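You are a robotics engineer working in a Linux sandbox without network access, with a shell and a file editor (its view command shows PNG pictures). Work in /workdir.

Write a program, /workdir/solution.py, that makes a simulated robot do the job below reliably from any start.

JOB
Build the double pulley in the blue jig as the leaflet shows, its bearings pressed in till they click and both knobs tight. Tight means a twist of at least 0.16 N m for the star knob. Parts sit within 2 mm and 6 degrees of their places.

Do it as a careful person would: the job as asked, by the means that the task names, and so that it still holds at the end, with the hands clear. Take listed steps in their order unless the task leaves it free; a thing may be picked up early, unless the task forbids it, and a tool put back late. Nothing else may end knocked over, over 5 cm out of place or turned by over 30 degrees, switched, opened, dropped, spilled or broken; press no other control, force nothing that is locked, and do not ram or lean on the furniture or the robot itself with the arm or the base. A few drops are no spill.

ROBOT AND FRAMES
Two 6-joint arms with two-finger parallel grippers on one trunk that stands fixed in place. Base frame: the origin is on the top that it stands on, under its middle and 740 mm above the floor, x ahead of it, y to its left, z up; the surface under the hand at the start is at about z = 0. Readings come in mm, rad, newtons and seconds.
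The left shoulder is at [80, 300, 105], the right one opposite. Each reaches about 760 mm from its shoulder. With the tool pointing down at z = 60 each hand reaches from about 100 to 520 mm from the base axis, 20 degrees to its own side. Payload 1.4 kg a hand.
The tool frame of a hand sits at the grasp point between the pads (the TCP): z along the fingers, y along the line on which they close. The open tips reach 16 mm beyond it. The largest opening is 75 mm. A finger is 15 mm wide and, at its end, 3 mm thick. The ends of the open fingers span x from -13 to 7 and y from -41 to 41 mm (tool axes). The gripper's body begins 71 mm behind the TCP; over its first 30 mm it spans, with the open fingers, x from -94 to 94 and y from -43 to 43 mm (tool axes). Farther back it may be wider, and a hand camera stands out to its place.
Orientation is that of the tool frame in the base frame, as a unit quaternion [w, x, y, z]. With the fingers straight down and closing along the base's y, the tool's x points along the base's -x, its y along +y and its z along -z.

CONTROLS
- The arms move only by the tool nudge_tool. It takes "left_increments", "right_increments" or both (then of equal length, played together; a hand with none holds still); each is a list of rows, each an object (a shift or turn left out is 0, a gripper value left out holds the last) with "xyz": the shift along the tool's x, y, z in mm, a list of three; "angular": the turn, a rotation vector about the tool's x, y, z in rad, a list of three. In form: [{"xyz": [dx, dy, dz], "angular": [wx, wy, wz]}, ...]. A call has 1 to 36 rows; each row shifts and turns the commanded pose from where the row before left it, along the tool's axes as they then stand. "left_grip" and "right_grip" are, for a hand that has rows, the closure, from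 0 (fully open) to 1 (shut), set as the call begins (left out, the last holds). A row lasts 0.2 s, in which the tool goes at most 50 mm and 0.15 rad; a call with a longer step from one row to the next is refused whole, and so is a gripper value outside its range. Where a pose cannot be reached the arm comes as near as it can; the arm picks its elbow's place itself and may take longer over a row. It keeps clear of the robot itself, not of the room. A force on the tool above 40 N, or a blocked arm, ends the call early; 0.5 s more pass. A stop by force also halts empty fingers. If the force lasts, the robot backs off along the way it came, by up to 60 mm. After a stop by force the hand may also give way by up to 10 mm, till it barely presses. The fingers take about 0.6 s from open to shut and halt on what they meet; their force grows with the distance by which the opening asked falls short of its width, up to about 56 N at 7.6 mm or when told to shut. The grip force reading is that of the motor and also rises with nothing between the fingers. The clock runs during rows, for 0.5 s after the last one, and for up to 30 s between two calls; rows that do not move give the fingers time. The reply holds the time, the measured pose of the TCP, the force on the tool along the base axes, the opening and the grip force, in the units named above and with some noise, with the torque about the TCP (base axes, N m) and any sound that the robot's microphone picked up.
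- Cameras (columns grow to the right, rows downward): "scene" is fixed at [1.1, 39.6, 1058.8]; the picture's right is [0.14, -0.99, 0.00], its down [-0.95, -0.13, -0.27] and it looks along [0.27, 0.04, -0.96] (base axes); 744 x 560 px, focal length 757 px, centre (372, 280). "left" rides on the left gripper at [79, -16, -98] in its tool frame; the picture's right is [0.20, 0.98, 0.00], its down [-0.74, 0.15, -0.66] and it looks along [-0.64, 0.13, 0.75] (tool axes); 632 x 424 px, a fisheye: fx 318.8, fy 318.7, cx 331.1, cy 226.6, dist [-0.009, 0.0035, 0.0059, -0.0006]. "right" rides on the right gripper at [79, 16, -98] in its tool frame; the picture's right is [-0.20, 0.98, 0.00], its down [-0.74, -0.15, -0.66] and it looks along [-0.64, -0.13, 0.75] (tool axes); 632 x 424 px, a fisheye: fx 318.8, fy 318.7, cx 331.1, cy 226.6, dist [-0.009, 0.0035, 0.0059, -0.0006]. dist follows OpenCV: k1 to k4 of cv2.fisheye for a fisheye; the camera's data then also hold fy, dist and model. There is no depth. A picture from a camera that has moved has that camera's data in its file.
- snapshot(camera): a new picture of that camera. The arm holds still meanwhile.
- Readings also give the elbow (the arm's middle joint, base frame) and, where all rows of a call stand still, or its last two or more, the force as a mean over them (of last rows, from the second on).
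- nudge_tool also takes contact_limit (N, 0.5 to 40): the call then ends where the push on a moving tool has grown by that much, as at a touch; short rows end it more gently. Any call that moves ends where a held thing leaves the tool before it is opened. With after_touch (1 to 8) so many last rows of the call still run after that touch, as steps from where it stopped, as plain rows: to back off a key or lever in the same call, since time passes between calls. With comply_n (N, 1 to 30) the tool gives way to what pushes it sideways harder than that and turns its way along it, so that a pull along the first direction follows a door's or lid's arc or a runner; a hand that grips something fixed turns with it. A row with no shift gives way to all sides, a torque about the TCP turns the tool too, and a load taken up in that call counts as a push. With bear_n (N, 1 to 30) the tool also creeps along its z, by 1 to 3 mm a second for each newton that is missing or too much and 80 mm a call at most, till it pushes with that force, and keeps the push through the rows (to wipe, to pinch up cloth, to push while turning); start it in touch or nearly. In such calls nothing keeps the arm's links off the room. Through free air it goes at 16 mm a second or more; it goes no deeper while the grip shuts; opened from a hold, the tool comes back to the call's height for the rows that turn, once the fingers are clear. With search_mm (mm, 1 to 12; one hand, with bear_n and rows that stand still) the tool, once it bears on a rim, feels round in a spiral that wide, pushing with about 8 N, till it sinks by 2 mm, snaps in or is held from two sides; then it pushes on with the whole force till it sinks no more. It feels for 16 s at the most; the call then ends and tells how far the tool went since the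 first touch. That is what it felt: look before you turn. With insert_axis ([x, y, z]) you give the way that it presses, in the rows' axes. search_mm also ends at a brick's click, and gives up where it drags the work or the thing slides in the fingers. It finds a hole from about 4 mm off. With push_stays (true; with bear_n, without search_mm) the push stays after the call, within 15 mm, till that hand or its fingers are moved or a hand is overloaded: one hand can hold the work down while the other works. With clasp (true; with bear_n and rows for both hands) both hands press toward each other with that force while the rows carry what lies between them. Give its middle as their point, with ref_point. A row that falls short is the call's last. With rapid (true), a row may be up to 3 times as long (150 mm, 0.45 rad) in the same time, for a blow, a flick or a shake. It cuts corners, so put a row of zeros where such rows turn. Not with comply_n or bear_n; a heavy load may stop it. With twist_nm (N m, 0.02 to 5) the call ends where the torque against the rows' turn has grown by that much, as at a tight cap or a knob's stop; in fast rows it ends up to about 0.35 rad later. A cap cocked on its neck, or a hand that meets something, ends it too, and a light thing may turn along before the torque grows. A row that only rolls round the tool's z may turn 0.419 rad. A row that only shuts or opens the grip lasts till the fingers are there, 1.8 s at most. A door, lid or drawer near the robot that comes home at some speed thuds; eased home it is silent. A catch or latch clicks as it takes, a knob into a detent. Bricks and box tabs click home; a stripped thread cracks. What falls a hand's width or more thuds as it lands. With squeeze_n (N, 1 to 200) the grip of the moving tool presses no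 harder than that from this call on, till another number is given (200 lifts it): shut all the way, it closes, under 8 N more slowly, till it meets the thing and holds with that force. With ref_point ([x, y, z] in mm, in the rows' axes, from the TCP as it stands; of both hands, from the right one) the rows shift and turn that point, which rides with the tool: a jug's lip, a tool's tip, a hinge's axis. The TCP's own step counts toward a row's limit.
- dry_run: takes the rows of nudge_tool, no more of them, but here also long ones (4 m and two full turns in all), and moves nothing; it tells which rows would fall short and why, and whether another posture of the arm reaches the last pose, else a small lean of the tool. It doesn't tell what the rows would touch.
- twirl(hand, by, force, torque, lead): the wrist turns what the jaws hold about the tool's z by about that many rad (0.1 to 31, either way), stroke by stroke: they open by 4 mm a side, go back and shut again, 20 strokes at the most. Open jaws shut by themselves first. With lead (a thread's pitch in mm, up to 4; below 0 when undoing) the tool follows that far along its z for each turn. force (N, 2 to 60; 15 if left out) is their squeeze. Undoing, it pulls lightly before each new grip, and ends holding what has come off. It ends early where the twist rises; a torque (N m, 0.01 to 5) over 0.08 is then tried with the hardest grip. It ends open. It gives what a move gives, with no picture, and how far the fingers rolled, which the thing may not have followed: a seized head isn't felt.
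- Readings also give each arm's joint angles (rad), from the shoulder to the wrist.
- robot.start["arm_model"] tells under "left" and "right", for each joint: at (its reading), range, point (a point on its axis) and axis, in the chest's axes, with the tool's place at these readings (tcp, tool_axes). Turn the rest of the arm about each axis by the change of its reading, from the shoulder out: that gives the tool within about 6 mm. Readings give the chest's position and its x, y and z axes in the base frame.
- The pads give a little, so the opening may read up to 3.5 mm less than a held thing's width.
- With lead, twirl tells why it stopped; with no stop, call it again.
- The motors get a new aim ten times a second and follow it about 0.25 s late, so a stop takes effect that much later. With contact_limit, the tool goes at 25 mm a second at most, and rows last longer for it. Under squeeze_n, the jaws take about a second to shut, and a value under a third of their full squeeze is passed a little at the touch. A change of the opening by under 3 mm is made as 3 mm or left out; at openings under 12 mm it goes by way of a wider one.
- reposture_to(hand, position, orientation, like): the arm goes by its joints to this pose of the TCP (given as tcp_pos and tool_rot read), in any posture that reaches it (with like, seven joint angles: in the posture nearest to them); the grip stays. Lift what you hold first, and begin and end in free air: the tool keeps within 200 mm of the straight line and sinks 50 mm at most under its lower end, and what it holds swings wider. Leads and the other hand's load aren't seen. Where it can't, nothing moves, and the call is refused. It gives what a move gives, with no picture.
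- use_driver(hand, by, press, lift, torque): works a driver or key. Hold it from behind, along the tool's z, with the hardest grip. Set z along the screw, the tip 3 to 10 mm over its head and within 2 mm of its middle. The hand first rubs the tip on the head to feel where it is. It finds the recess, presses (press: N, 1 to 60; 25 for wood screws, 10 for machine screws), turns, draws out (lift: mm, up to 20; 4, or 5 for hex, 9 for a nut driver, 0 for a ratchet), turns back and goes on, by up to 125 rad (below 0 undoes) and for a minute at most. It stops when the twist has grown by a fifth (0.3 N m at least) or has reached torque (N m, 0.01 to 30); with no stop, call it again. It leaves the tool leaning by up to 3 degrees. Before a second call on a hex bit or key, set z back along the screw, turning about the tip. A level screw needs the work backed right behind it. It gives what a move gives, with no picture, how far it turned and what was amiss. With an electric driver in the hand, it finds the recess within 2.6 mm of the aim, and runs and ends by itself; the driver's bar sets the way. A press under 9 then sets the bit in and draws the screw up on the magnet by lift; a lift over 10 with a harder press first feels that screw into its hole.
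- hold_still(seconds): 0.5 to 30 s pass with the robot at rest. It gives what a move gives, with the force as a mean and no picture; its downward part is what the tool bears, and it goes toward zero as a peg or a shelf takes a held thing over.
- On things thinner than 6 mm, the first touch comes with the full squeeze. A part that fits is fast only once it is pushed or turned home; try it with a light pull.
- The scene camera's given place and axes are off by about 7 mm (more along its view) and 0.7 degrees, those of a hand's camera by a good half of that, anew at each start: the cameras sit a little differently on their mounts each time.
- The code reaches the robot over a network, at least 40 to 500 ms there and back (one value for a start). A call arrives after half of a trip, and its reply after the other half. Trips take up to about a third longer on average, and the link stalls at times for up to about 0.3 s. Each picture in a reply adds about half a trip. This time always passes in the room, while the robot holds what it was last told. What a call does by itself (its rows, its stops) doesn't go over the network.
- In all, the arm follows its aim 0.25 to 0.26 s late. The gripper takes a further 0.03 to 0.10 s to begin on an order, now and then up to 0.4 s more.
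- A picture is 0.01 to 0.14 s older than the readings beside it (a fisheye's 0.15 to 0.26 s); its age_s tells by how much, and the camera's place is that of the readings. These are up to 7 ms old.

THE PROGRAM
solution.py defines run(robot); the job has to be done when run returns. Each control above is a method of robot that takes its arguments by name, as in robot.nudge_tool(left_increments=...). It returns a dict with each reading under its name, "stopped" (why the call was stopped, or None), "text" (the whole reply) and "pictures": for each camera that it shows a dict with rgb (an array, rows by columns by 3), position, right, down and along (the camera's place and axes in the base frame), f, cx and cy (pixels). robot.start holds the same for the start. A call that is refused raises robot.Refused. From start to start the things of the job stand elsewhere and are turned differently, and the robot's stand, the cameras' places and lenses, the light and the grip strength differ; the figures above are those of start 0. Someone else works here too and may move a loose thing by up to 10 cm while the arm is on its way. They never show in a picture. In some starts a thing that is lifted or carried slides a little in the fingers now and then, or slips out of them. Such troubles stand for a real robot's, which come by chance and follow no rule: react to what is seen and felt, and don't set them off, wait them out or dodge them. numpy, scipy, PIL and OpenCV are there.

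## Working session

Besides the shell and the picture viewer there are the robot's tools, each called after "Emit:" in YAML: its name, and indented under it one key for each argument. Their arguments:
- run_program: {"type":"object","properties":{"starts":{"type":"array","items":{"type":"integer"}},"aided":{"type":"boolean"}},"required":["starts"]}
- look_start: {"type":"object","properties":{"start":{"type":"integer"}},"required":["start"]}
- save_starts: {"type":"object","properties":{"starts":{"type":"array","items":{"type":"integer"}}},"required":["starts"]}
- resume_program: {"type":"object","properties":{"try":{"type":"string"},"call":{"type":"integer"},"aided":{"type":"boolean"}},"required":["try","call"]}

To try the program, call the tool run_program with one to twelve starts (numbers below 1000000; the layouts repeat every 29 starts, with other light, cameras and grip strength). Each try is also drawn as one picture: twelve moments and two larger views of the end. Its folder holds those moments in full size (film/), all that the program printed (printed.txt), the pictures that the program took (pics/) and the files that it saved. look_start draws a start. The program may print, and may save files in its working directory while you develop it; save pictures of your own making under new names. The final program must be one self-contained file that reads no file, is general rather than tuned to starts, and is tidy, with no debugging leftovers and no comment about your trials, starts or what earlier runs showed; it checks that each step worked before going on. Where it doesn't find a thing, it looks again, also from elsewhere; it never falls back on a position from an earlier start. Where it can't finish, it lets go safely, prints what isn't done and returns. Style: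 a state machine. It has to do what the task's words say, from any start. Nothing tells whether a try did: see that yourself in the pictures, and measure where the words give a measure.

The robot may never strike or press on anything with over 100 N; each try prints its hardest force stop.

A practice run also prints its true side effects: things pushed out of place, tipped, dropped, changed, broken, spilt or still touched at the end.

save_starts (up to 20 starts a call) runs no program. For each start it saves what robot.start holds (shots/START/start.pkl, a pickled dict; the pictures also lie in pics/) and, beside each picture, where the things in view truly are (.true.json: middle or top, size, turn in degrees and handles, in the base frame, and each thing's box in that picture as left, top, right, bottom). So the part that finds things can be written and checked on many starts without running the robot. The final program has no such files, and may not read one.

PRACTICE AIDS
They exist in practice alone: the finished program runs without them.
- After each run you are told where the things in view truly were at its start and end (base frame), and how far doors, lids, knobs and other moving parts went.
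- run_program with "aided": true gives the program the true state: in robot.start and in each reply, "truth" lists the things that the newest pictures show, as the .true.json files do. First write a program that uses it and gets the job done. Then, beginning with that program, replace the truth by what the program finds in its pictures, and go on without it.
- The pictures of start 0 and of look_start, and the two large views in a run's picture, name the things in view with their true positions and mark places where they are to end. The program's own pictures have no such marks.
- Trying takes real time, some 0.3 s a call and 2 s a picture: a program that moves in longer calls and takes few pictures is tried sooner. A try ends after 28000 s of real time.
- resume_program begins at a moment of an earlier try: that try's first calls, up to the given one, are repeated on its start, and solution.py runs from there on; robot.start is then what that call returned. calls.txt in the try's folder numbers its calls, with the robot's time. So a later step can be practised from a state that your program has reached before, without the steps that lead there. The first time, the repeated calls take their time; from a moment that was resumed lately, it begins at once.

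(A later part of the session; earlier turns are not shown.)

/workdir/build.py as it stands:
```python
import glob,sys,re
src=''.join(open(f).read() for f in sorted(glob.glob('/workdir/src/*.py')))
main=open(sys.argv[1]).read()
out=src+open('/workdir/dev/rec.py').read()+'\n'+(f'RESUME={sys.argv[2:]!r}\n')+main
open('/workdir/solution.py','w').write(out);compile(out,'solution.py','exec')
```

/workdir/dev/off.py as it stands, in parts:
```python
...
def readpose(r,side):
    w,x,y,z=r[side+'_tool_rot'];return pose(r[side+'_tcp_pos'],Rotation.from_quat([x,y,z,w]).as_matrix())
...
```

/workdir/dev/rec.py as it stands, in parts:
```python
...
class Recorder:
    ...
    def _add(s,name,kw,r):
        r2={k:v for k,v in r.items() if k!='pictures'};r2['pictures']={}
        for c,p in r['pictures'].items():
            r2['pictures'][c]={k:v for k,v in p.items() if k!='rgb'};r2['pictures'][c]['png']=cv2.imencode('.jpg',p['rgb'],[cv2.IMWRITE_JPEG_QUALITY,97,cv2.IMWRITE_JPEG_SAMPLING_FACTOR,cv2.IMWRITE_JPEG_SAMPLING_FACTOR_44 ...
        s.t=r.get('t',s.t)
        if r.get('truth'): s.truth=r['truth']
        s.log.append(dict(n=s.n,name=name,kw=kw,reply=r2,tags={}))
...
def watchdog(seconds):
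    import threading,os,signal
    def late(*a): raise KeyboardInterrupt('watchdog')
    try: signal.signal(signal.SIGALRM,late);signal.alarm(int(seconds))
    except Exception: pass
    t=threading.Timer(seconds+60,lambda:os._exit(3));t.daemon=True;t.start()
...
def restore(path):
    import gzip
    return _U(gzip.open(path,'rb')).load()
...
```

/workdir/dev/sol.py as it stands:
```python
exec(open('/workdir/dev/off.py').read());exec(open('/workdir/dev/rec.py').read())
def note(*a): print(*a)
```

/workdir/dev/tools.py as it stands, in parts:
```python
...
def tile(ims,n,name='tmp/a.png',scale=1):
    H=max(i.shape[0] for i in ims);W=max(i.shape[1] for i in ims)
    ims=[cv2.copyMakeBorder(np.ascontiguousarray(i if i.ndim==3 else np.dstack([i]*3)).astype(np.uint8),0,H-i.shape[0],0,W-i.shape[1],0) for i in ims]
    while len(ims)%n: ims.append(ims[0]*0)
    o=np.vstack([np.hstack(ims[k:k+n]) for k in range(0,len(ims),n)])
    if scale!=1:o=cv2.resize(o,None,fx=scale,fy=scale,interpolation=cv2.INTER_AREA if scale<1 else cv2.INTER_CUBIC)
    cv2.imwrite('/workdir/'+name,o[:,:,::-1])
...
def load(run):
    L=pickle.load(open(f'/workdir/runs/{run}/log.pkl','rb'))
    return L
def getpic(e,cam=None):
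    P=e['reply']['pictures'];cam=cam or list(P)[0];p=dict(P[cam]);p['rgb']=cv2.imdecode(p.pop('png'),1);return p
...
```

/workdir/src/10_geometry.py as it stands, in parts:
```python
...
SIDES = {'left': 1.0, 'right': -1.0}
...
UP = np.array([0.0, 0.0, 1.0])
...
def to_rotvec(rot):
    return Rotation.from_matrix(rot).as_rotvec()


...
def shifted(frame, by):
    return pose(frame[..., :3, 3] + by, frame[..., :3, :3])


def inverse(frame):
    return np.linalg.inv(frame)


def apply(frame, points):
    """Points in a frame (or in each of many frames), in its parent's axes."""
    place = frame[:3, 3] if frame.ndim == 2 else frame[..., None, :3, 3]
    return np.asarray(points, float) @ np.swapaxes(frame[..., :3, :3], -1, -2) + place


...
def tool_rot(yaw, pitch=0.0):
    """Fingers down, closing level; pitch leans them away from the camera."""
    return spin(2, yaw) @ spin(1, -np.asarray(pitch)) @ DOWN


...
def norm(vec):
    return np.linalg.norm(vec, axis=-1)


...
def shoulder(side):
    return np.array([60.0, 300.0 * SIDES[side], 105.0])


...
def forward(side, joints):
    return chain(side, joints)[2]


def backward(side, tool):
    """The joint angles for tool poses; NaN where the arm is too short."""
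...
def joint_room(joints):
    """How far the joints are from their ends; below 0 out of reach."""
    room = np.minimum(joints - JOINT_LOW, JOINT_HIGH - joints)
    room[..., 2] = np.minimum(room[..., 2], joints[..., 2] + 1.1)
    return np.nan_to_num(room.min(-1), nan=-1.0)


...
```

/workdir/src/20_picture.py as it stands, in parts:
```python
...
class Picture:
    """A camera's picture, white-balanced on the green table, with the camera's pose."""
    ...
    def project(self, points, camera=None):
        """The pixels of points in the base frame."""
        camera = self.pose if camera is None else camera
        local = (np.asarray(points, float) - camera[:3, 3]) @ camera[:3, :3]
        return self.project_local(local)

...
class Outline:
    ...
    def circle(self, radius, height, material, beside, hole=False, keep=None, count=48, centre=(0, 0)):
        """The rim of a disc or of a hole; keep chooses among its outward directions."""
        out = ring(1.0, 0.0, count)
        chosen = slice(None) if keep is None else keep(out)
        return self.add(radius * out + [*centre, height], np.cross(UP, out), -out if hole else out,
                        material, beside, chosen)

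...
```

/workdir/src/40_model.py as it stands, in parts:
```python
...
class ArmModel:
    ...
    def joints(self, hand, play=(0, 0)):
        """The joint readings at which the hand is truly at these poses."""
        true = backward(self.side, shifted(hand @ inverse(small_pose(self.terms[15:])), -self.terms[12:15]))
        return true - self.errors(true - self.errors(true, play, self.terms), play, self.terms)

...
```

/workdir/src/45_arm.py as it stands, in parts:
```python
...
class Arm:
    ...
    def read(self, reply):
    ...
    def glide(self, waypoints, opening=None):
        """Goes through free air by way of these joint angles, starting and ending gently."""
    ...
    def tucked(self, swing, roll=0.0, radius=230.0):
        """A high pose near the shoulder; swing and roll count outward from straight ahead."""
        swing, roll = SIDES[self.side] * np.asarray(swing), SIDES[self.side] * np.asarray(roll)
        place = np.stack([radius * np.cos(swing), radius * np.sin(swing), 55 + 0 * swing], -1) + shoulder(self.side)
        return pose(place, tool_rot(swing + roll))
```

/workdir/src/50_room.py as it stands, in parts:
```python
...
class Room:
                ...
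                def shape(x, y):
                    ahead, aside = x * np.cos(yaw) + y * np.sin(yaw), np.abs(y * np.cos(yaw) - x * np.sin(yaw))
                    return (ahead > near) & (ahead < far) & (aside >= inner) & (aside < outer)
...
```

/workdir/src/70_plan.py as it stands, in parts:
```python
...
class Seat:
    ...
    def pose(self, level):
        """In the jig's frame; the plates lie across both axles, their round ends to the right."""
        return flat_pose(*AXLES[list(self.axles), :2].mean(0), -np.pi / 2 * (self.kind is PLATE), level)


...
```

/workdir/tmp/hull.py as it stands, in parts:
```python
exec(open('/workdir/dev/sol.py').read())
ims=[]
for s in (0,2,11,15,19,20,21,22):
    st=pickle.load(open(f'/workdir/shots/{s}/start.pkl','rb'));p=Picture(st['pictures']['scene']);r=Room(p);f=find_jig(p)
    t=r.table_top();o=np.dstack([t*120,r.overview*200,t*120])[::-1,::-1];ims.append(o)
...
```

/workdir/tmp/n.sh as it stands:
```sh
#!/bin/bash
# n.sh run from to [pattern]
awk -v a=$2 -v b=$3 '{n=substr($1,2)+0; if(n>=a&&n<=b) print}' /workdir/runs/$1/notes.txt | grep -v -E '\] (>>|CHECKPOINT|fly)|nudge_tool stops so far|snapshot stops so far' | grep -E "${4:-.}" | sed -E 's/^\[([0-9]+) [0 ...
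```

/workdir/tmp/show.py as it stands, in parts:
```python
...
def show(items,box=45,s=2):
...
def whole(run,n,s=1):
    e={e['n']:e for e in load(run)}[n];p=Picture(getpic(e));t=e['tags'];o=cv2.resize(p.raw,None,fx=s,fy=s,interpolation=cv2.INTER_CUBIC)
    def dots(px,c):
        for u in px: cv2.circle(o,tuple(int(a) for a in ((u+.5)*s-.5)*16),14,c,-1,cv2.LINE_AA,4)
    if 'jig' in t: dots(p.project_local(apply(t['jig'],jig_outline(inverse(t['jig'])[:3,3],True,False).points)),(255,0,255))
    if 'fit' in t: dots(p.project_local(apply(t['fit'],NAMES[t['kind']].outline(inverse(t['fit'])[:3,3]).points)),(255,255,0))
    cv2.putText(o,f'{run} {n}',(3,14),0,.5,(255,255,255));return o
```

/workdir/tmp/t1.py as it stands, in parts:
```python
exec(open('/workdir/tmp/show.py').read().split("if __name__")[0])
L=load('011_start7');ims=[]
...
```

```bash
cd /workdir && W=135 tmp/n.sh 019_start51 40 440 'DO|gripped|SLID|SETB|DROP|robot|floor|down' | sed -E 's/robot: nudge_tool//' | head -64
```

```text
42 DO axle bolt on the left left 0.4 False [387.7 199.1] pitch 0.0
52 floor -2.7 4.1 [5.4 0. 14. ]
55 gripped 8.5
68 down -0.3 0.6 [2.5 -0.5 6.5]
72 DO axle bolt on the right left 0.4 False [321.6 6.3] pitch 0.0
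80 floor 7.5 3.5 [3.4 -3.2 21.1]
80 SETBACK the fingers met something beside the axle bolt
81 DO axle bolt on the right left 0.5 False [322.4 6.5] pitch 0.0
91 floor -0.0 4.0 [-0.7 1.3 8.3]
94 gripped 8.5
105 down -0.8 0.1 [1. -1.7 3.4]
109 DO side plate left 1.2 False [329.8 396.5] pitch 0.1
115 gripped 55.4
138 down 1.0 2.0 [-0.4 0.1 0.7]
142 DO flanged bush on the left left 0.0 False [209.1 54.4] pitch 0.0
150 floor 2.9 4.3 [-1.2 2.3 7.3]
152 gripped 14.1
166 down -1.3 -0.3 [3.3 0.3 7.4]
170 DO flanged bush on the right left 0.0 False [322.4 509.6] pitch 0.0
179 floor -1.4 2.8 [2.7 1.6 9.7]
183 gripped 14.1
188 SLID
188 SETBACK out of the left arm's reach
191  stopped in row 5 (left hand): the held thing left the tool
191 SETBACK the flanged bush slipped out of the left hand
194 DROP flanged bush [432.2 96.8 14.9] <435,98 z0-9 y-60 t0> <328,164 z19-28 y-126 t0>
196 DROP flanged bush [432.2 96.8 14.9] <435,98 z0-9 y-60 t0> <328,164 z19-28 y-126 t0>
196 DO flanged bush on the right left 0.0 False [427.6 97.0] pitch 0.0
200 SETBACK the flanged bush does not show under the hand
201 DO flanged bush on the right left 0.0 False [429.8 95.0] pitch 0.0
203 DO flanged bush on the right left 0.2 False [447.8 10.7] pitch 0.2
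213 floor -2.0 4.7 [5.6 -3.3 6.6]
216 gripped 14.2
221 SLID
229 down 33.2 2.6 [0.3 -0.4 14.8]
229 SETBACK the flanged bush on the right sticks above its seat
242 DO flanged bush on the right left 0.0 False [432. 96.] pitch 0.0
252 floor -2.5 4.3 [0.9 -0.9 9.1]
255 gripped 13.9
260 SLID
268 down 2.3 3.3 [0.2 -2.3 7.4]
272 DO pulley wheel on the left left 0.0 False [259.4 -41.0] pitch 0.0
280 floor 1.0 2.9 [4.5 -2.1 12. ]
283 gripped 57.1
300 down -0.0 1.0 [0.9 -0.4 4.3]
304 DO pulley wheel on the right right 0.4 False [262.7 -331.9] pitch 0.3
313 floor 1.3 2.9 [-2.5 2.6 18.3]
315 gripped 57.4
398 down 2.1 3.0 [-2.3 -4.4 2.6]
417 DO ball bearing on the left left 0.0 False [376.6 -29.5] pitch 0.0
427 floor -0.9 3.3 [1. 0. 7.8]
431 gripped 28.6
433 SETBACK the ball bearing slipped out of the left hand
```

```bash
cd /workdir && W=175 tmp/n.sh 019_start51 183 191 | grep -v jig; W=175 tmp/n.sh 019_start51 431 434; W=120 tmp/n.sh 019_start51 316 400 'peck|ALIGN|SLID' | head -14; grep -c SLID runs/019_*/notes.txt | tr '\n' ' ' | sed 's/runs.019_start//g; s/.notes.txt//g'; grep -h "held thing" runs/019_*/notes.txt | wc -l
cat > tmp/v.py <<'E'
exec(open('/workdir/tmp/show.py').read())
L=load('019_start51')
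for e in L[-4:]: print(e['n'],e['name'],e['reply']['text'][-200:].replace('\n',' | ') if e['name']!='snapshot' else '', e['reply'].get('left_gripper_width'))
tile(show([('019_start50',[164,168,197,201,227,231]),('019_start51',[153,184,188,217])],42,3),5)
E
python3 tmp/v.py
```

```text
183 gripped 14.1
184 in hand 0.6 0.5 [0.2 0.0 -0.0] [0.0 -0.0] | 0.6 [-0.7 0.1 0.2] [0.0 -14.6] 14.1 <333,510 z0-9 y62 t0>
188 in hand 0.5 0.4 [0.2 -0.1 -0.2] [-0.0 -0.2] | 0.5 [-0.2 0.1 -0.7] [0.0 -14.2] 14.1 <327,86 z69-79 y64 t1>
188 SLID
188 SETBACK out of the left arm's reach
189 spot 0.2 [432. 96.]
191 robot: nudge_tool stopped in row 5 (left hand): the held thing left the tool
191 SETBACK the flanged bush slipped out of the left hand
431 gripped 28.6
432 in hand 0.9 0.9 [1.3 0.0 -0.2 ] [0.2 0.1] | 0.9 [1.1 -0.0 0.0] [0.2 0.6] 28.6 <379,-29 z0-10 y-34 t0>
433 SETBACK the ball bearing slipped out of the left hand
324 ALIGN wheel 2.0 1.9 0.9 0.2
328 peck (0, 0) [-0.2 0.2 1.0] -7.2 1.2 <324,85 z56-73 y12 t1>
330 ALIGN wheel 2.5 2.1 2.1 0.2
334 peck (0, 0) [0.3 0.5 -1.0] -3.4 4.9 <324,85 z28-45 y12 t1>
340 ALIGN wheel 1.9 1.8 2.6 0.2
344 peck (1.7, 0) [-0.2 0.5 0.4] -3.3 5.0 <324,85 z28-45 y11 t1>
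348 ALIGN wheel 2.9 2.4 3.1 0.2
352 peck (-1.7, 0) [-0.3 -0.6 -0.5] -3.9 4.5 <324,86 z28-45 y12 t1>
356 ALIGN wheel 2.0 0.4 2.3 0.2
359 peck (0, 1.7) [0.0 0.1 -0.2] -2.7 2.6 <324,85 z28-45 y11 t1>
363 ALIGN wheel 3.1 2.5 2.2 0.2
367 peck (0, -1.7) [-0.3 -0.1 -0.1] -3.8 4.6 <324,85 z28-45 y12 t1>
375 ALIGN wheel 0.1 -0.4 3.3 0.2
378 peck (3.2, 0) [-1.2 0.7 0.7] -2.8 2.6 <324,84 z28-45 y12 t1>
0:0 44:1 48:0 49:0 50:3 51:3 60:0 69:1 70:0 73:2 79:6 84:1 4
430 nudge_tool left joints allow a turn about the tool's z of: [4.014, -0.175] | chest position: [-0.1, -0.1, 105.0] | chest axes: [[1.0, 0.0, 0.0], [0.0, 1.0, 0.0], [0.0, 0.0, 1.0]] | stops so far: 1, the hardest at 46 N 45.1
431 nudge_tool left joints allow a turn about the tool's z of: [4.014, -0.175] | chest position: [-0.1, -0.1, 105.0] | chest axes: [[1.0, 0.0, 0.0], [0.0, 1.0, 0.0], [0.0, 0.0, 1.0]] | stops so far: 1, the hardest at 46 N 28.6
432 snapshot  None
433 nudge_tool st axes: [[1.0, 0.0, 0.0], [0.0, 1.0, 0.0], [0.0, 0.0, 1.0]] | stops so far: 1, the hardest at 46 N | stopped in row 5 (left hand): the held thing left the tool; the commanded pose is now the measured one 0.0
```

View /workdir/tmp/a.png

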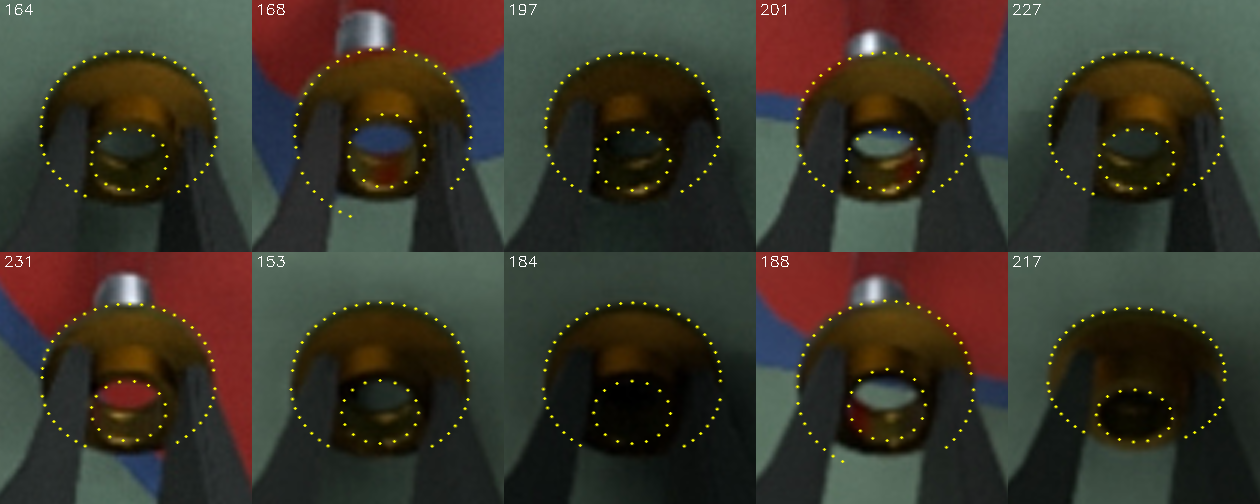

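```bash
cd /workdir && cat > tmp/v.py <<'E'
exec(open('/workdir/dev/sol.py').read())
ims=[]
for s in range(29):
    st=pickle.load(open(f'/workdir/shots/{s}/start.pkl','rb'));p=Picture(st['pictures']['scene'])
    for side in SIDES:
        T=readpose(st,side);c=p.project(apply(T,[-20,0,-70]));v=T[:3,3]-p.pose[:3,3];v/=norm(v)
        if 70<c[0]<p.raw.shape[1]-70 and 70<c[1]<p.raw.shape[0]-70:
            k=2;o=cv2.resize(p.raw,None,fx=k,fy=k,interpolation=cv2.INTER_CUBIC)
            o=np.clip((o/255.)**.6*255,0,255).astype(np.uint8)
            for z in (-71,-101):
                box=p.project(apply(T,[[94,43,z],[94,-43,z],[-94,-43,z],[-94,43,z]]))*k;cv2.polylines(o,[box.astype(np.int32)],True,(255,255,0),1)
            cv2.circle(o,tuple((p.project(T[:3,3])*k).astype(int)),2,(255,0,0),-1)
            h=125*k;o=cv2.copyMakeBorder(o,h,h,h,h,0);c=(c*k).astype(int);o=o[c[1]:c[1]+2*h,c[0]:c[0]+2*h].copy();cv2.putText(o,f'{s} {side}',(3,14),0,.5,(255,255,255));ims.append((v[2],v[0],o))
ims.sort(key=lambda t:-t[0]);print([(round(a,2),round(b,2)) for a,b,_ in ims[:8]])
tile([ims[i][2] for i in (0,1,3)],3)
E
python3 tmp/v.py
```

```text
[(np.float64(-0.51), np.float64(0.51)), (np.float64(-0.55), np.float64(0.52)), (np.float64(-0.63), np.float64(0.49)), (np.float64(-0.64), np.float64(0.41)), (np.float64(-0.67), np.float64(0.65)), (np.float64(-0.77), np.float64(0.41)), (np.float64(-0.79), np.float64(0.59)), (np.float64(-0.8), np.float64(0.47))]
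```

View /workdir/tmp/a.png

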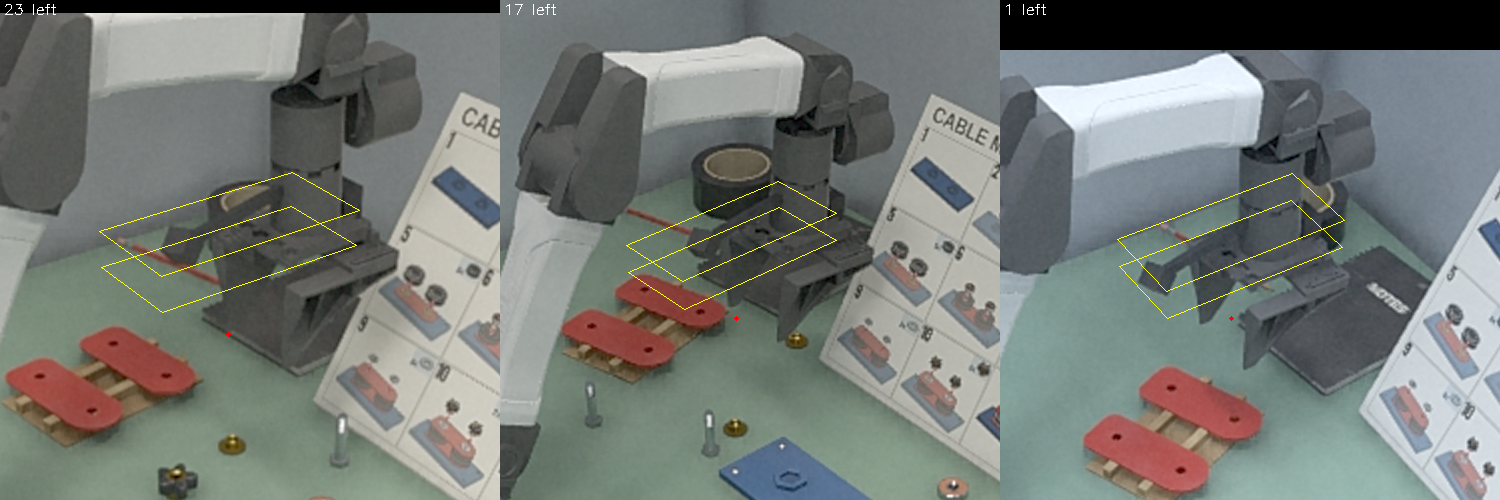

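```bash
cd /workdir && for s in 50 51 69 79 84; do echo == $s; n=$(grep -m1 -E "stops so far|force on the tool" runs/019_start$s/notes.txt | sed -E 's/^\[([0-9]+).*/\1/'); W=125 tmp/n.sh 019_start$s $((n-3)) $n | tail -3; done; echo; W=130 tmp/n.sh 019_start84 400 520 'DO|gripped|in hand|SLID|SETB|floor|down|ALIGN|peck' | grep -A12 -m1 "DO washer"; python3 - <<'E'
exec(open('/workdir/dev/sol.py').read())
L=load('019_start84');last=None
for e in L:
    for t in e['reply'].get('truth') or []:
        if t['name']=='pulley leaflet' and t['centre']!=last: last=t['centre'];print(e['n'],last)
E
```

```text
== 50
173 peck (0, 0) [-0.5 -0.2 0.9] -5.3 3.2 <329,116 z50-70 y-84 t19>
== 51
227 peck (0, 0) [-0.5 -0.2 -0.5] -4.7 3.7 <328,85 z51-69 y-51 t17>
== 69
198 peck (-1.7, 0) [0.3 -0.6 0.1] -7.3 1.1 <328,85 z51-67 y-157 t15>
== 79
143 peck (0, 0) [-0.2 0.3 -1.3] -5.2 3.2 <328,115 z50-69 y-104 t17>
== 84
155 peck (-1.7, 0) [-0.3 0.3 0.4] -7.1 1.3 <329,166 z50-69 y30 t17>

466 DO washer on the right right 0.4 False [371.3 -213.8] pitch 0.3
476 floor -1.4 2.8 [-2.7 -0.6 11.9]
479 gripped 26.3
480 in hand 0.9 0.8 [-0.3 0.1 0.4] [0.0 -0.1] | 0.9 [-0.8 0.1 0.7] [0.0 0.0] 26.3 <351,-213 z16-19 y-56 t0>
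484 in hand 0.7 0.6 [0.0 0.0 -0.0] [0. 0.1] | 0.5 [-0.5 -0.0 -0.7] [-0.0 -5.6] 26.3 <329,85 z69-72 y-54 t0>
486 ALIGN washer -0.8 -1.2 -1.2 0.3
490 peck (0, 0) [-0.2 0.7 0.0] -7.0 1.4 <328,85 z53-56 y-54 t1>
491 down 4.1 3.1 [2.3 2. 3.7]
491 SETBACK the washer on the right sticks above its seat
500 DO washer on the left left 0.0 False [240. 48.] pitch 0.0
512 floor -5.5 4.1 [1. 1.6 13.6]
515 gripped 0.0
516 SETBACK the grip on the washer is 0 mm wide
```

```bash
cd /workdir && W=125 tmp/n.sh 019_start48 70 110 'DO|floor|robot' | head -6;  W=125 tmp/n.sh 019_start44 250 420 'DO ball|floor|robot' | grep -A9 -m1 "DO ball"; cat > tmp/v.py <<'E'
exec(open('/workdir/tmp/show.py').read())
ims=[]
L=load('019_start48');sn=[e['n'] for e in L if e['name']=='snapshot' and 'kind' in e['tags']];ims.append(whole('019_start48',sn[-2]))
for run,place in (('019_start60',[702,450,5]),('019_start69',[138,-289,4])):
    job=restore(sorted(glob.glob(f'/workdir/runs/{run}/ck_*.pkl'),key=lambda f:int(f.split('_')[-1][:-4]))[-1]);best=[]
    for e in load(run):
        if e['name']=='snapshot':
            p=Picture(getpic(e));px=p.project(place);d=norm(p.pose[:3,3]-place)
            if 20<px[0]<612 and 10<px[1]<330 and (place-p.pose[:3,3])@p.pose[:3,2]>0: best.append((d,e['n'],px))
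    best.sort(key=lambda t:t[0]);print(run,[(int(d),n) for d,n,_ in best[:6]])
    o=whole(run,best[0][1]);cv2.circle(o,tuple(best[0][2].astype(int)),25,(255,0,255));ims.append(o)
ims.append(cv2.resize(load_scene:=Picture(getpic(load('019_start70')[0],'scene')).raw,(563,424)));print(np.median(load_scene[250:400,250:500].reshape(-1,3),0))
tile(ims,2)
E
python3 tmp/v.py
```

```text
103 DO axle bolt on the right right 0.0 False [84.7 185.6] pitch 0.0
107 robot: nudge_tool right hand out of reach, approached as far as the arm can: row 3 (row 3: the arm would meet the robot's
109 robot: nudge_tool right hand out of reach, approached as far as the arm can: row 1 (row 1: the arm would meet the robot's
110 robot: nudge_tool right hand out of reach, approached as far as the arm can: row 1 (row 1: the arm would meet the robot's
258 DO ball bearing on the left left 0.0 False [232.1 106.0] pitch 0.0
264 DO ball bearing on the left left 0.0 False [233.2 105.0] pitch 0.1
266 DO ball bearing on the left left 0.0 False [222.4 191.4] pitch 0.0
275 floor 0.2 4.3 [4. -1.2 19.7]
304 robot: nudge_tool heard: snap
306 DO ball bearing on the right right 0.5 False [132.7 -211.6] pitch 0.0
313 floor 7.3 3.3 [0.2 0.6 -0.7]
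314 DO ball bearing on the right right 0.3 False [133.0 -211.3] pitch 0.2
319 robot: nudge_tool right hand out of reach, approached as far as the arm can: row 2 (row 2: the arm would meet the robot's
320 robot: nudge_tool right hand out of reach, approached as far as the arm can: row 1 (row 1: the arm would meet the robot's
019_start60 [(270, 141), (279, 135), (296, 99), (309, 251), (311, 133), (315, 116)]
019_start69 [(213, 498), (213, 510), (213, 470), (213, 446), (213, 538), (213, 530)]
[ 91. 126. 127.]
```

View /workdir/tmp/a.png

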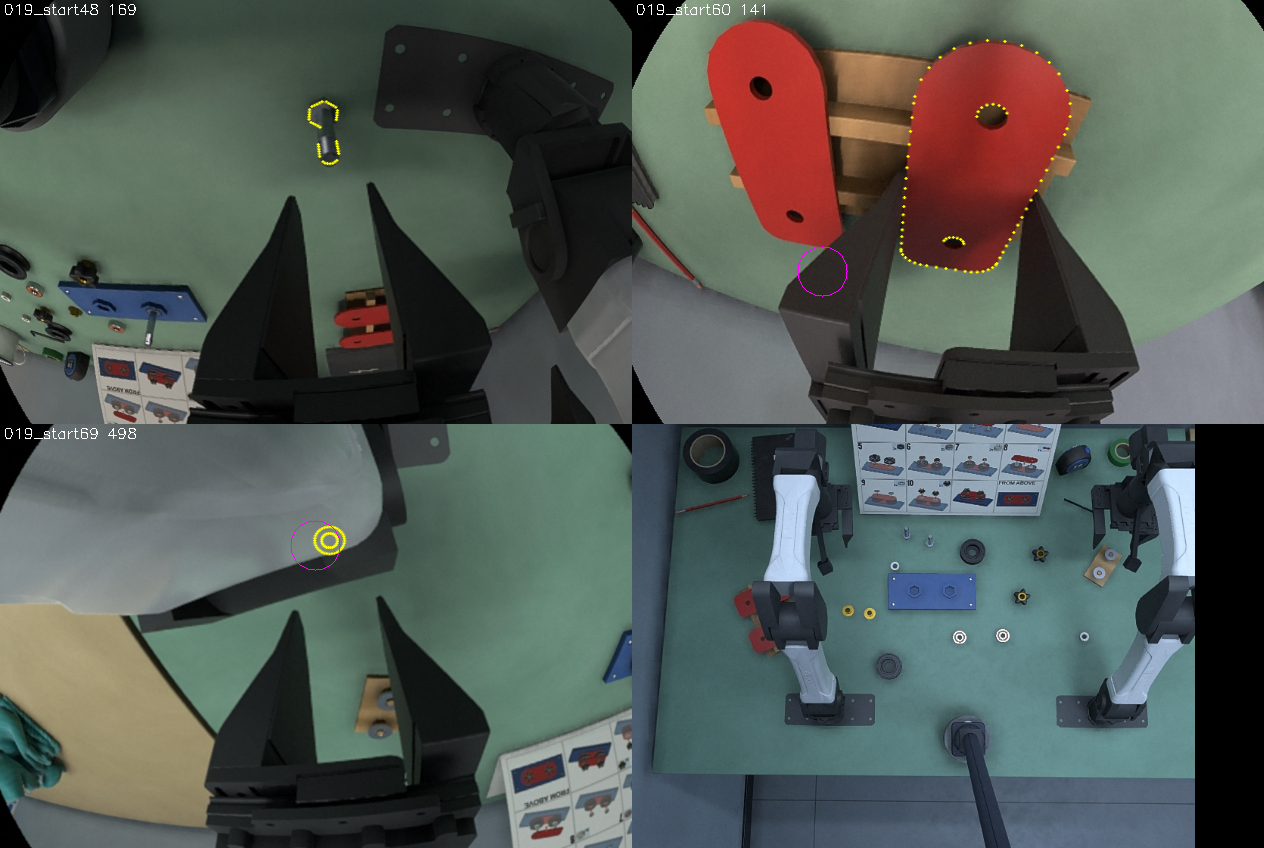

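```bash
cd /workdir && grep -h -m2 "would meet" runs/019_start48/notes.txt runs/019_start44/notes.txt | cut -c60-420; cat > tmp/m7.py <<'E'
def run(robot):
    watchdog(900)
    rng=np.random.default_rng(int(abs(robot.start['left_tcp_pos'][0]*100))%1000);arms=[Arm(robot,s) for s in SIDES];out=[]
    for a in arms:
        a.glide([backward(a.side,a.tucked(0.3,0,215))])
    t0=_tm.time();a=arms[0]
    while _tm.time()-t0<420 and len(out)<2500:
        mode=rng.integers(3)
        c=[shoulder('left'),shoulder('right'),np.zeros(3)][mode];r=rng.uniform(50,230);th=rng.uniform(-1.7,1.7) if mode!=1 else rng.uniform(0,2)
        p=np.array([c[0]+r*np.cos(th),c[1]+r*np.sin(th),rng.choice([15,15,40,100])])
        T=pose(p,tool_rot(rng.uniform(-np.pi,np.pi),rng.choice([0,0,.2,.4,.6,-.2])));q=backward('left',T)
        if joint_room(q)<.05: continue
        hi=shifted(T,(100-p[2])*UP);qh=backward('left',hi)
        if joint_room(qh)<0: qh=q
        mid=np.r_[qh[0],a.joints[1:5],qh[5]]
        path=forward('left',np.vstack([np.linspace(a.joints,mid,6)[1:],np.linspace(mid,qh,6)[1:],np.linspace(qh,q,4)[1:]]))
        tools=np.concatenate([a.tool[None],path])
        rows=[{'xyz':s[:3,3].tolist(),'angular':to_rotvec(s[:3,:3]).tolist()} for s in inverse(tools[:-1])@tools[1:]]
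        try: r=robot.dry_run(left_increments=rows)
        except robot.Refused as e: continue
        out.append((path,r['text']))
    _pk.dump((out,arms[1].joints),open('dry.pkl','wb'));print(len(out))
E
python3 build.py tmp/m7.py
```

```text
 approached as far as the arm can: row 3 (row 3: the arm would meet the robot's body; short by 11.0 mm and 0.0 rad)
 approached as far as the arm can: row 1 (row 1: the arm would meet the robot's body; short by 10.0 mm and 0.0 rad)
 approached as far as the arm can: row 2 (row 2: the arm would meet the robot's body; short by 8.0 mm and 0.0 rad)
 approached as far as the arm can: row 1 (row 1: the arm would meet the robot's body; short by 8.0 mm and 0.0 rad)
```

Emit:
run_program:
  starts: [0]
  aided: true

```text
start 0: the program ran to its end; ended at 420 s after 1869 calls; force stops 0; side effects: none; picture: runs/020_start0/film.png
truly, at the start (base frame, mm): side plate middle [230.0, 337.0, 18.0], turned -96.0 degrees; side plate middle [320.0, 328.0, 18.0], turned -96.0 degrees; axle bolt middle [249.0, 55.0, 26.0], turned -92.0 degrees; flanged bush middle [433.0, 69.0, 5.0], turned 40.0 degrees; pulley wheel middle [149.0, -153.0, 8.0], turned 150.0 degrees; spacer middle [341.0, -191.0, 4.0], turned 0.0 degrees; washer middle [294.0, -293.0, 17.0], turned -104.0 degrees; axle bolt middle [204.0, 12.0, 26.0], turned 99.0 degrees; flanged bush middle [441.0, 179.0, 5.0], turned 34.0 degrees; pulley wheel middle [433.0, -302.0, 8.0], turned 25.0 degrees; spacer middle [200.0, -82.0, 4.0], turned 4.0 degrees; washer middle [344.0, -306.0, 17.0], turned -104.0 degrees; ball bearing middle [257.0, -6.0, 5.0], turned -35.0 degrees; star knob middle [209.0, 121.0, 11.0], turned -172.0 degrees; ball bearing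 middle [399.0, -145.0, 5.0], turned 36.0 degrees; star knob middle [407.0, -29.0, 11.0], turned -101.0 degrees
truly, at the end (base frame, mm): side plate middle [230.0, 337.0, 18.0], turned -96.0 degrees; side plate middle [320.0, 328.0, 18.0], turned -96.0 degrees; axle bolt middle [249.0, 55.0, 26.0], turned -92.0 degrees; flanged bush middle [433.0, 69.0, 5.0], turned 40.0 degrees; pulley wheel middle [149.0, -153.0, 8.0], turned 150.0 degrees; spacer middle [341.0, -191.0, 4.0], turned 0.0 degrees; washer middle [294.0, -293.0, 17.0], turned -104.0 degrees; axle bolt middle [204.0, 12.0, 26.0], turned 99.0 degrees; flanged bush middle [441.0, 179.0, 5.0], turned 34.0 degrees; pulley wheel middle [433.0, -302.0, 8.0], turned 25.0 degrees; spacer middle [200.0, -82.0, 4.0], turned 4.0 degrees; washer middle [344.0, -306.0, 17.0], turned -104.0 degrees; ball bearing middle [257.0, -6.0, 5.0], turned -35.0 degrees; star knob middle [209.0, 121.0, 11.0], turned -172.0 degrees; ball bearing middle [399.0, -145.0, 5.0], turned 36.0 degrees; star knob middle [407.0, -29.0, 11.0], turned -101.0 degrees
1867
```

```bash
cd /workdir && ls && wc -l src/*.py && cat build.py && cat tmp/m6.py && cat dev/rec.py
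```

```text
build.py
dev
pics
runs
shots
solution.py
src
start0
tmp
  158 src/10_geometry.py
  238 src/20_picture.py
   41 src/25_fingers.py
   60 src/27_plan.py
   58 src/30_jig.py
  231 src/35_parts.py
   49 src/40_model.py
  187 src/45_arm.py
  182 src/50_room.py
  196 src/60_survey.py
  127 src/70_plan.py
  189 src/75_hands.py
   89 src/77_knob.py
  173 src/80_job.py
 1978 total
import glob,sys,re
src=''.join(open(f).read() for f in sorted(glob.glob('/workdir/src/*.py')))
main=open(sys.argv[1]).read()
out=src+open('/workdir/dev/rec.py').read()+'\n'+(f'RESUME={sys.argv[2:]!r}\n')+main
open('/workdir/solution.py','w').write(out);compile(out,'solution.py','exec')
def run(robot):
    global REC
    watchdog(5400);robot=REC=Recorder(robot,int(RESUME[1]) if RESUME else 0)
    try:
        job=restore(f'/workdir/runs/{RESUME[0]}/ck_{RESUME[1]}.pkl') if RESUME else Job(robot)
        job.MOST_SETBACKS=job.setbacks+5
        job.run(job.choose if RESUME else None)
    except BaseException: print(_tb.format_exc()[-300:])
    robot.save()
# development only: records every call
import pickle as _pk, time as _tm, traceback as _tb, os as _os
class Recorder:
    def __init__(s,robot,n=0):
        s._r=robot;s.Refused=robot.Refused;s.start=robot.start;s.log=[];s.notes=open('notes.txt','w');s.n=n;s.truth=None;s.t0=_tm.time();s.t=0
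        s._add('start',{},robot.start)
    def __reduce__(s): return (int,())
    def _add(s,name,kw,r):
        r2={k:v for k,v in r.items() if k!='pictures'};r2['pictures']={}
        for c,p in r['pictures'].items():
            r2['pictures'][c]={k:v for k,v in p.items() if k!='rgb'};r2['pictures'][c]['png']=cv2.imencode('.jpg',p['rgb'],[cv2.IMWRITE_JPEG_QUALITY,97,cv2.IMWRITE_JPEG_SAMPLING_FACTOR,cv2.IMWRITE_JPEG_SAMPLING_FACTOR_444])[1]
        s.t=r.get('t',s.t)
        if r.get('truth'): s.truth=r['truth']
        s.log.append(dict(n=s.n,name=name,kw=kw,reply=r2,tags={}))
    def tag(s,**kw): s.log[-1]['tags'].update(kw)
    def note(s,*a):
        with np.printoptions(precision=2,suppress=True,linewidth=200): print(f'[{s.n} {s.t:.0f}s {_tm.time()-s.t0:.0f}]',*[round(float(x),2) if isinstance(x,(float,np.floating)) else x for x in a],file=s.notes,flush=True)
    def __getattr__(s,name):
        f=getattr(s._r,name)
        def call(**kw):
            s.n+=1
            try: r=f(**kw)
            except s.Refused as e: s.note('REFUSED',name,e);raise
            s._add(name,kw,r)
            extra=[l for l in r['text'].split('\n') if not l.startswith(('t:','left_','right_','chest','taken')) and 'joints allow' not in l and 'stops so far' not in l]
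            if extra: s.note('  robot:',name,' | '.join(extra).split('; the commanded')[0].replace('the force on the tool changed by as much as was asked','contact'))
            return r
        return call
    def save(s): _pk.dump(s.log,open('log.pkl','wb'))
REC=None
def note(*a):
    if REC: REC.note(*a)
def tag(**kw):
    if REC: REC.tag(**kw)
def watchdog(seconds):
    import threading,os,signal
    def late(*a): raise KeyboardInterrupt('watchdog')
    try: signal.signal(signal.SIGALRM,late);signal.alarm(int(seconds))
    except Exception: pass
    t=threading.Timer(seconds+60,lambda:os._exit(3));t.daemon=True;t.start()
class _P(_pk.Pickler):
    def persistent_id(s,o):
        if isinstance(o,Kind): return 'kind:'+o.name
        if isinstance(o,type) and globals().get(o.__name__) is o: return 'class:'+o.__name__
        if o is REC: return 'robot:'
class _U(_pk.Unpickler):
    def persistent_load(s,i):
        k,n=i.split(':');return {x.name:x for x in KINDS}[n] if k=='kind' else globals()[n] if k=='class' else REC
def checkpoint(job,label):
    import gzip
    if REC:
        with gzip.open(f'ck_{REC.n}.pkl','wb',1) as f: _P(f).dump(job)
        note('CHECKPOINT',label)
def restore(path):
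    import gzip
    return _U(gzip.open(path,'rb')).load()
def truths(*names,near=None):
    T=[t for t in ((REC.truth or []) if REC else []) if t['name'] in names]
    if near is not None: T=sorted(T,key=lambda t:norm(np.subtract(t['centre'],near)))[:1]
    return ' '.join('<%d,%d z%d-%d y%d t%d>'%(*t['centre'][:2],*t['foot_top_z'],t['yaw'],t['tilt']) for t in T)
def align_note(arm,seat,jig,level,known):
    if not (REC and REC.truth): return
    at=(jig@seat.pose(level))[:3,3]
    P=sorted([t for t in REC.truth if t['name']==seat.kind.name],key=lambda t:norm(np.subtract(t['centre'],at)*[1,1,3]))
    B=sorted([t for t in REC.truth if t['name']==BOLT.name],key=lambda t:norm(np.subtract(t['centre'],at)[:2]))[:len(seat.axles)]
    if P and len(B)==len(seat.axles) and seat.kind is not BOLT:
        d=np.subtract(P[0]['centre'],np.mean([b['centre'] for b in B],0))-known;h=arm.hand[:3,:2]*[[1],[1],[0]]
        note('ALIGN',seat.kind.name.split()[-1],*(d@(h/norm(h.T))),np.mean(P[0]['foot_top_z'])-seat.kind.height/2-level-known[2],float(np.arccos(-arm.hand[2,2])))
```

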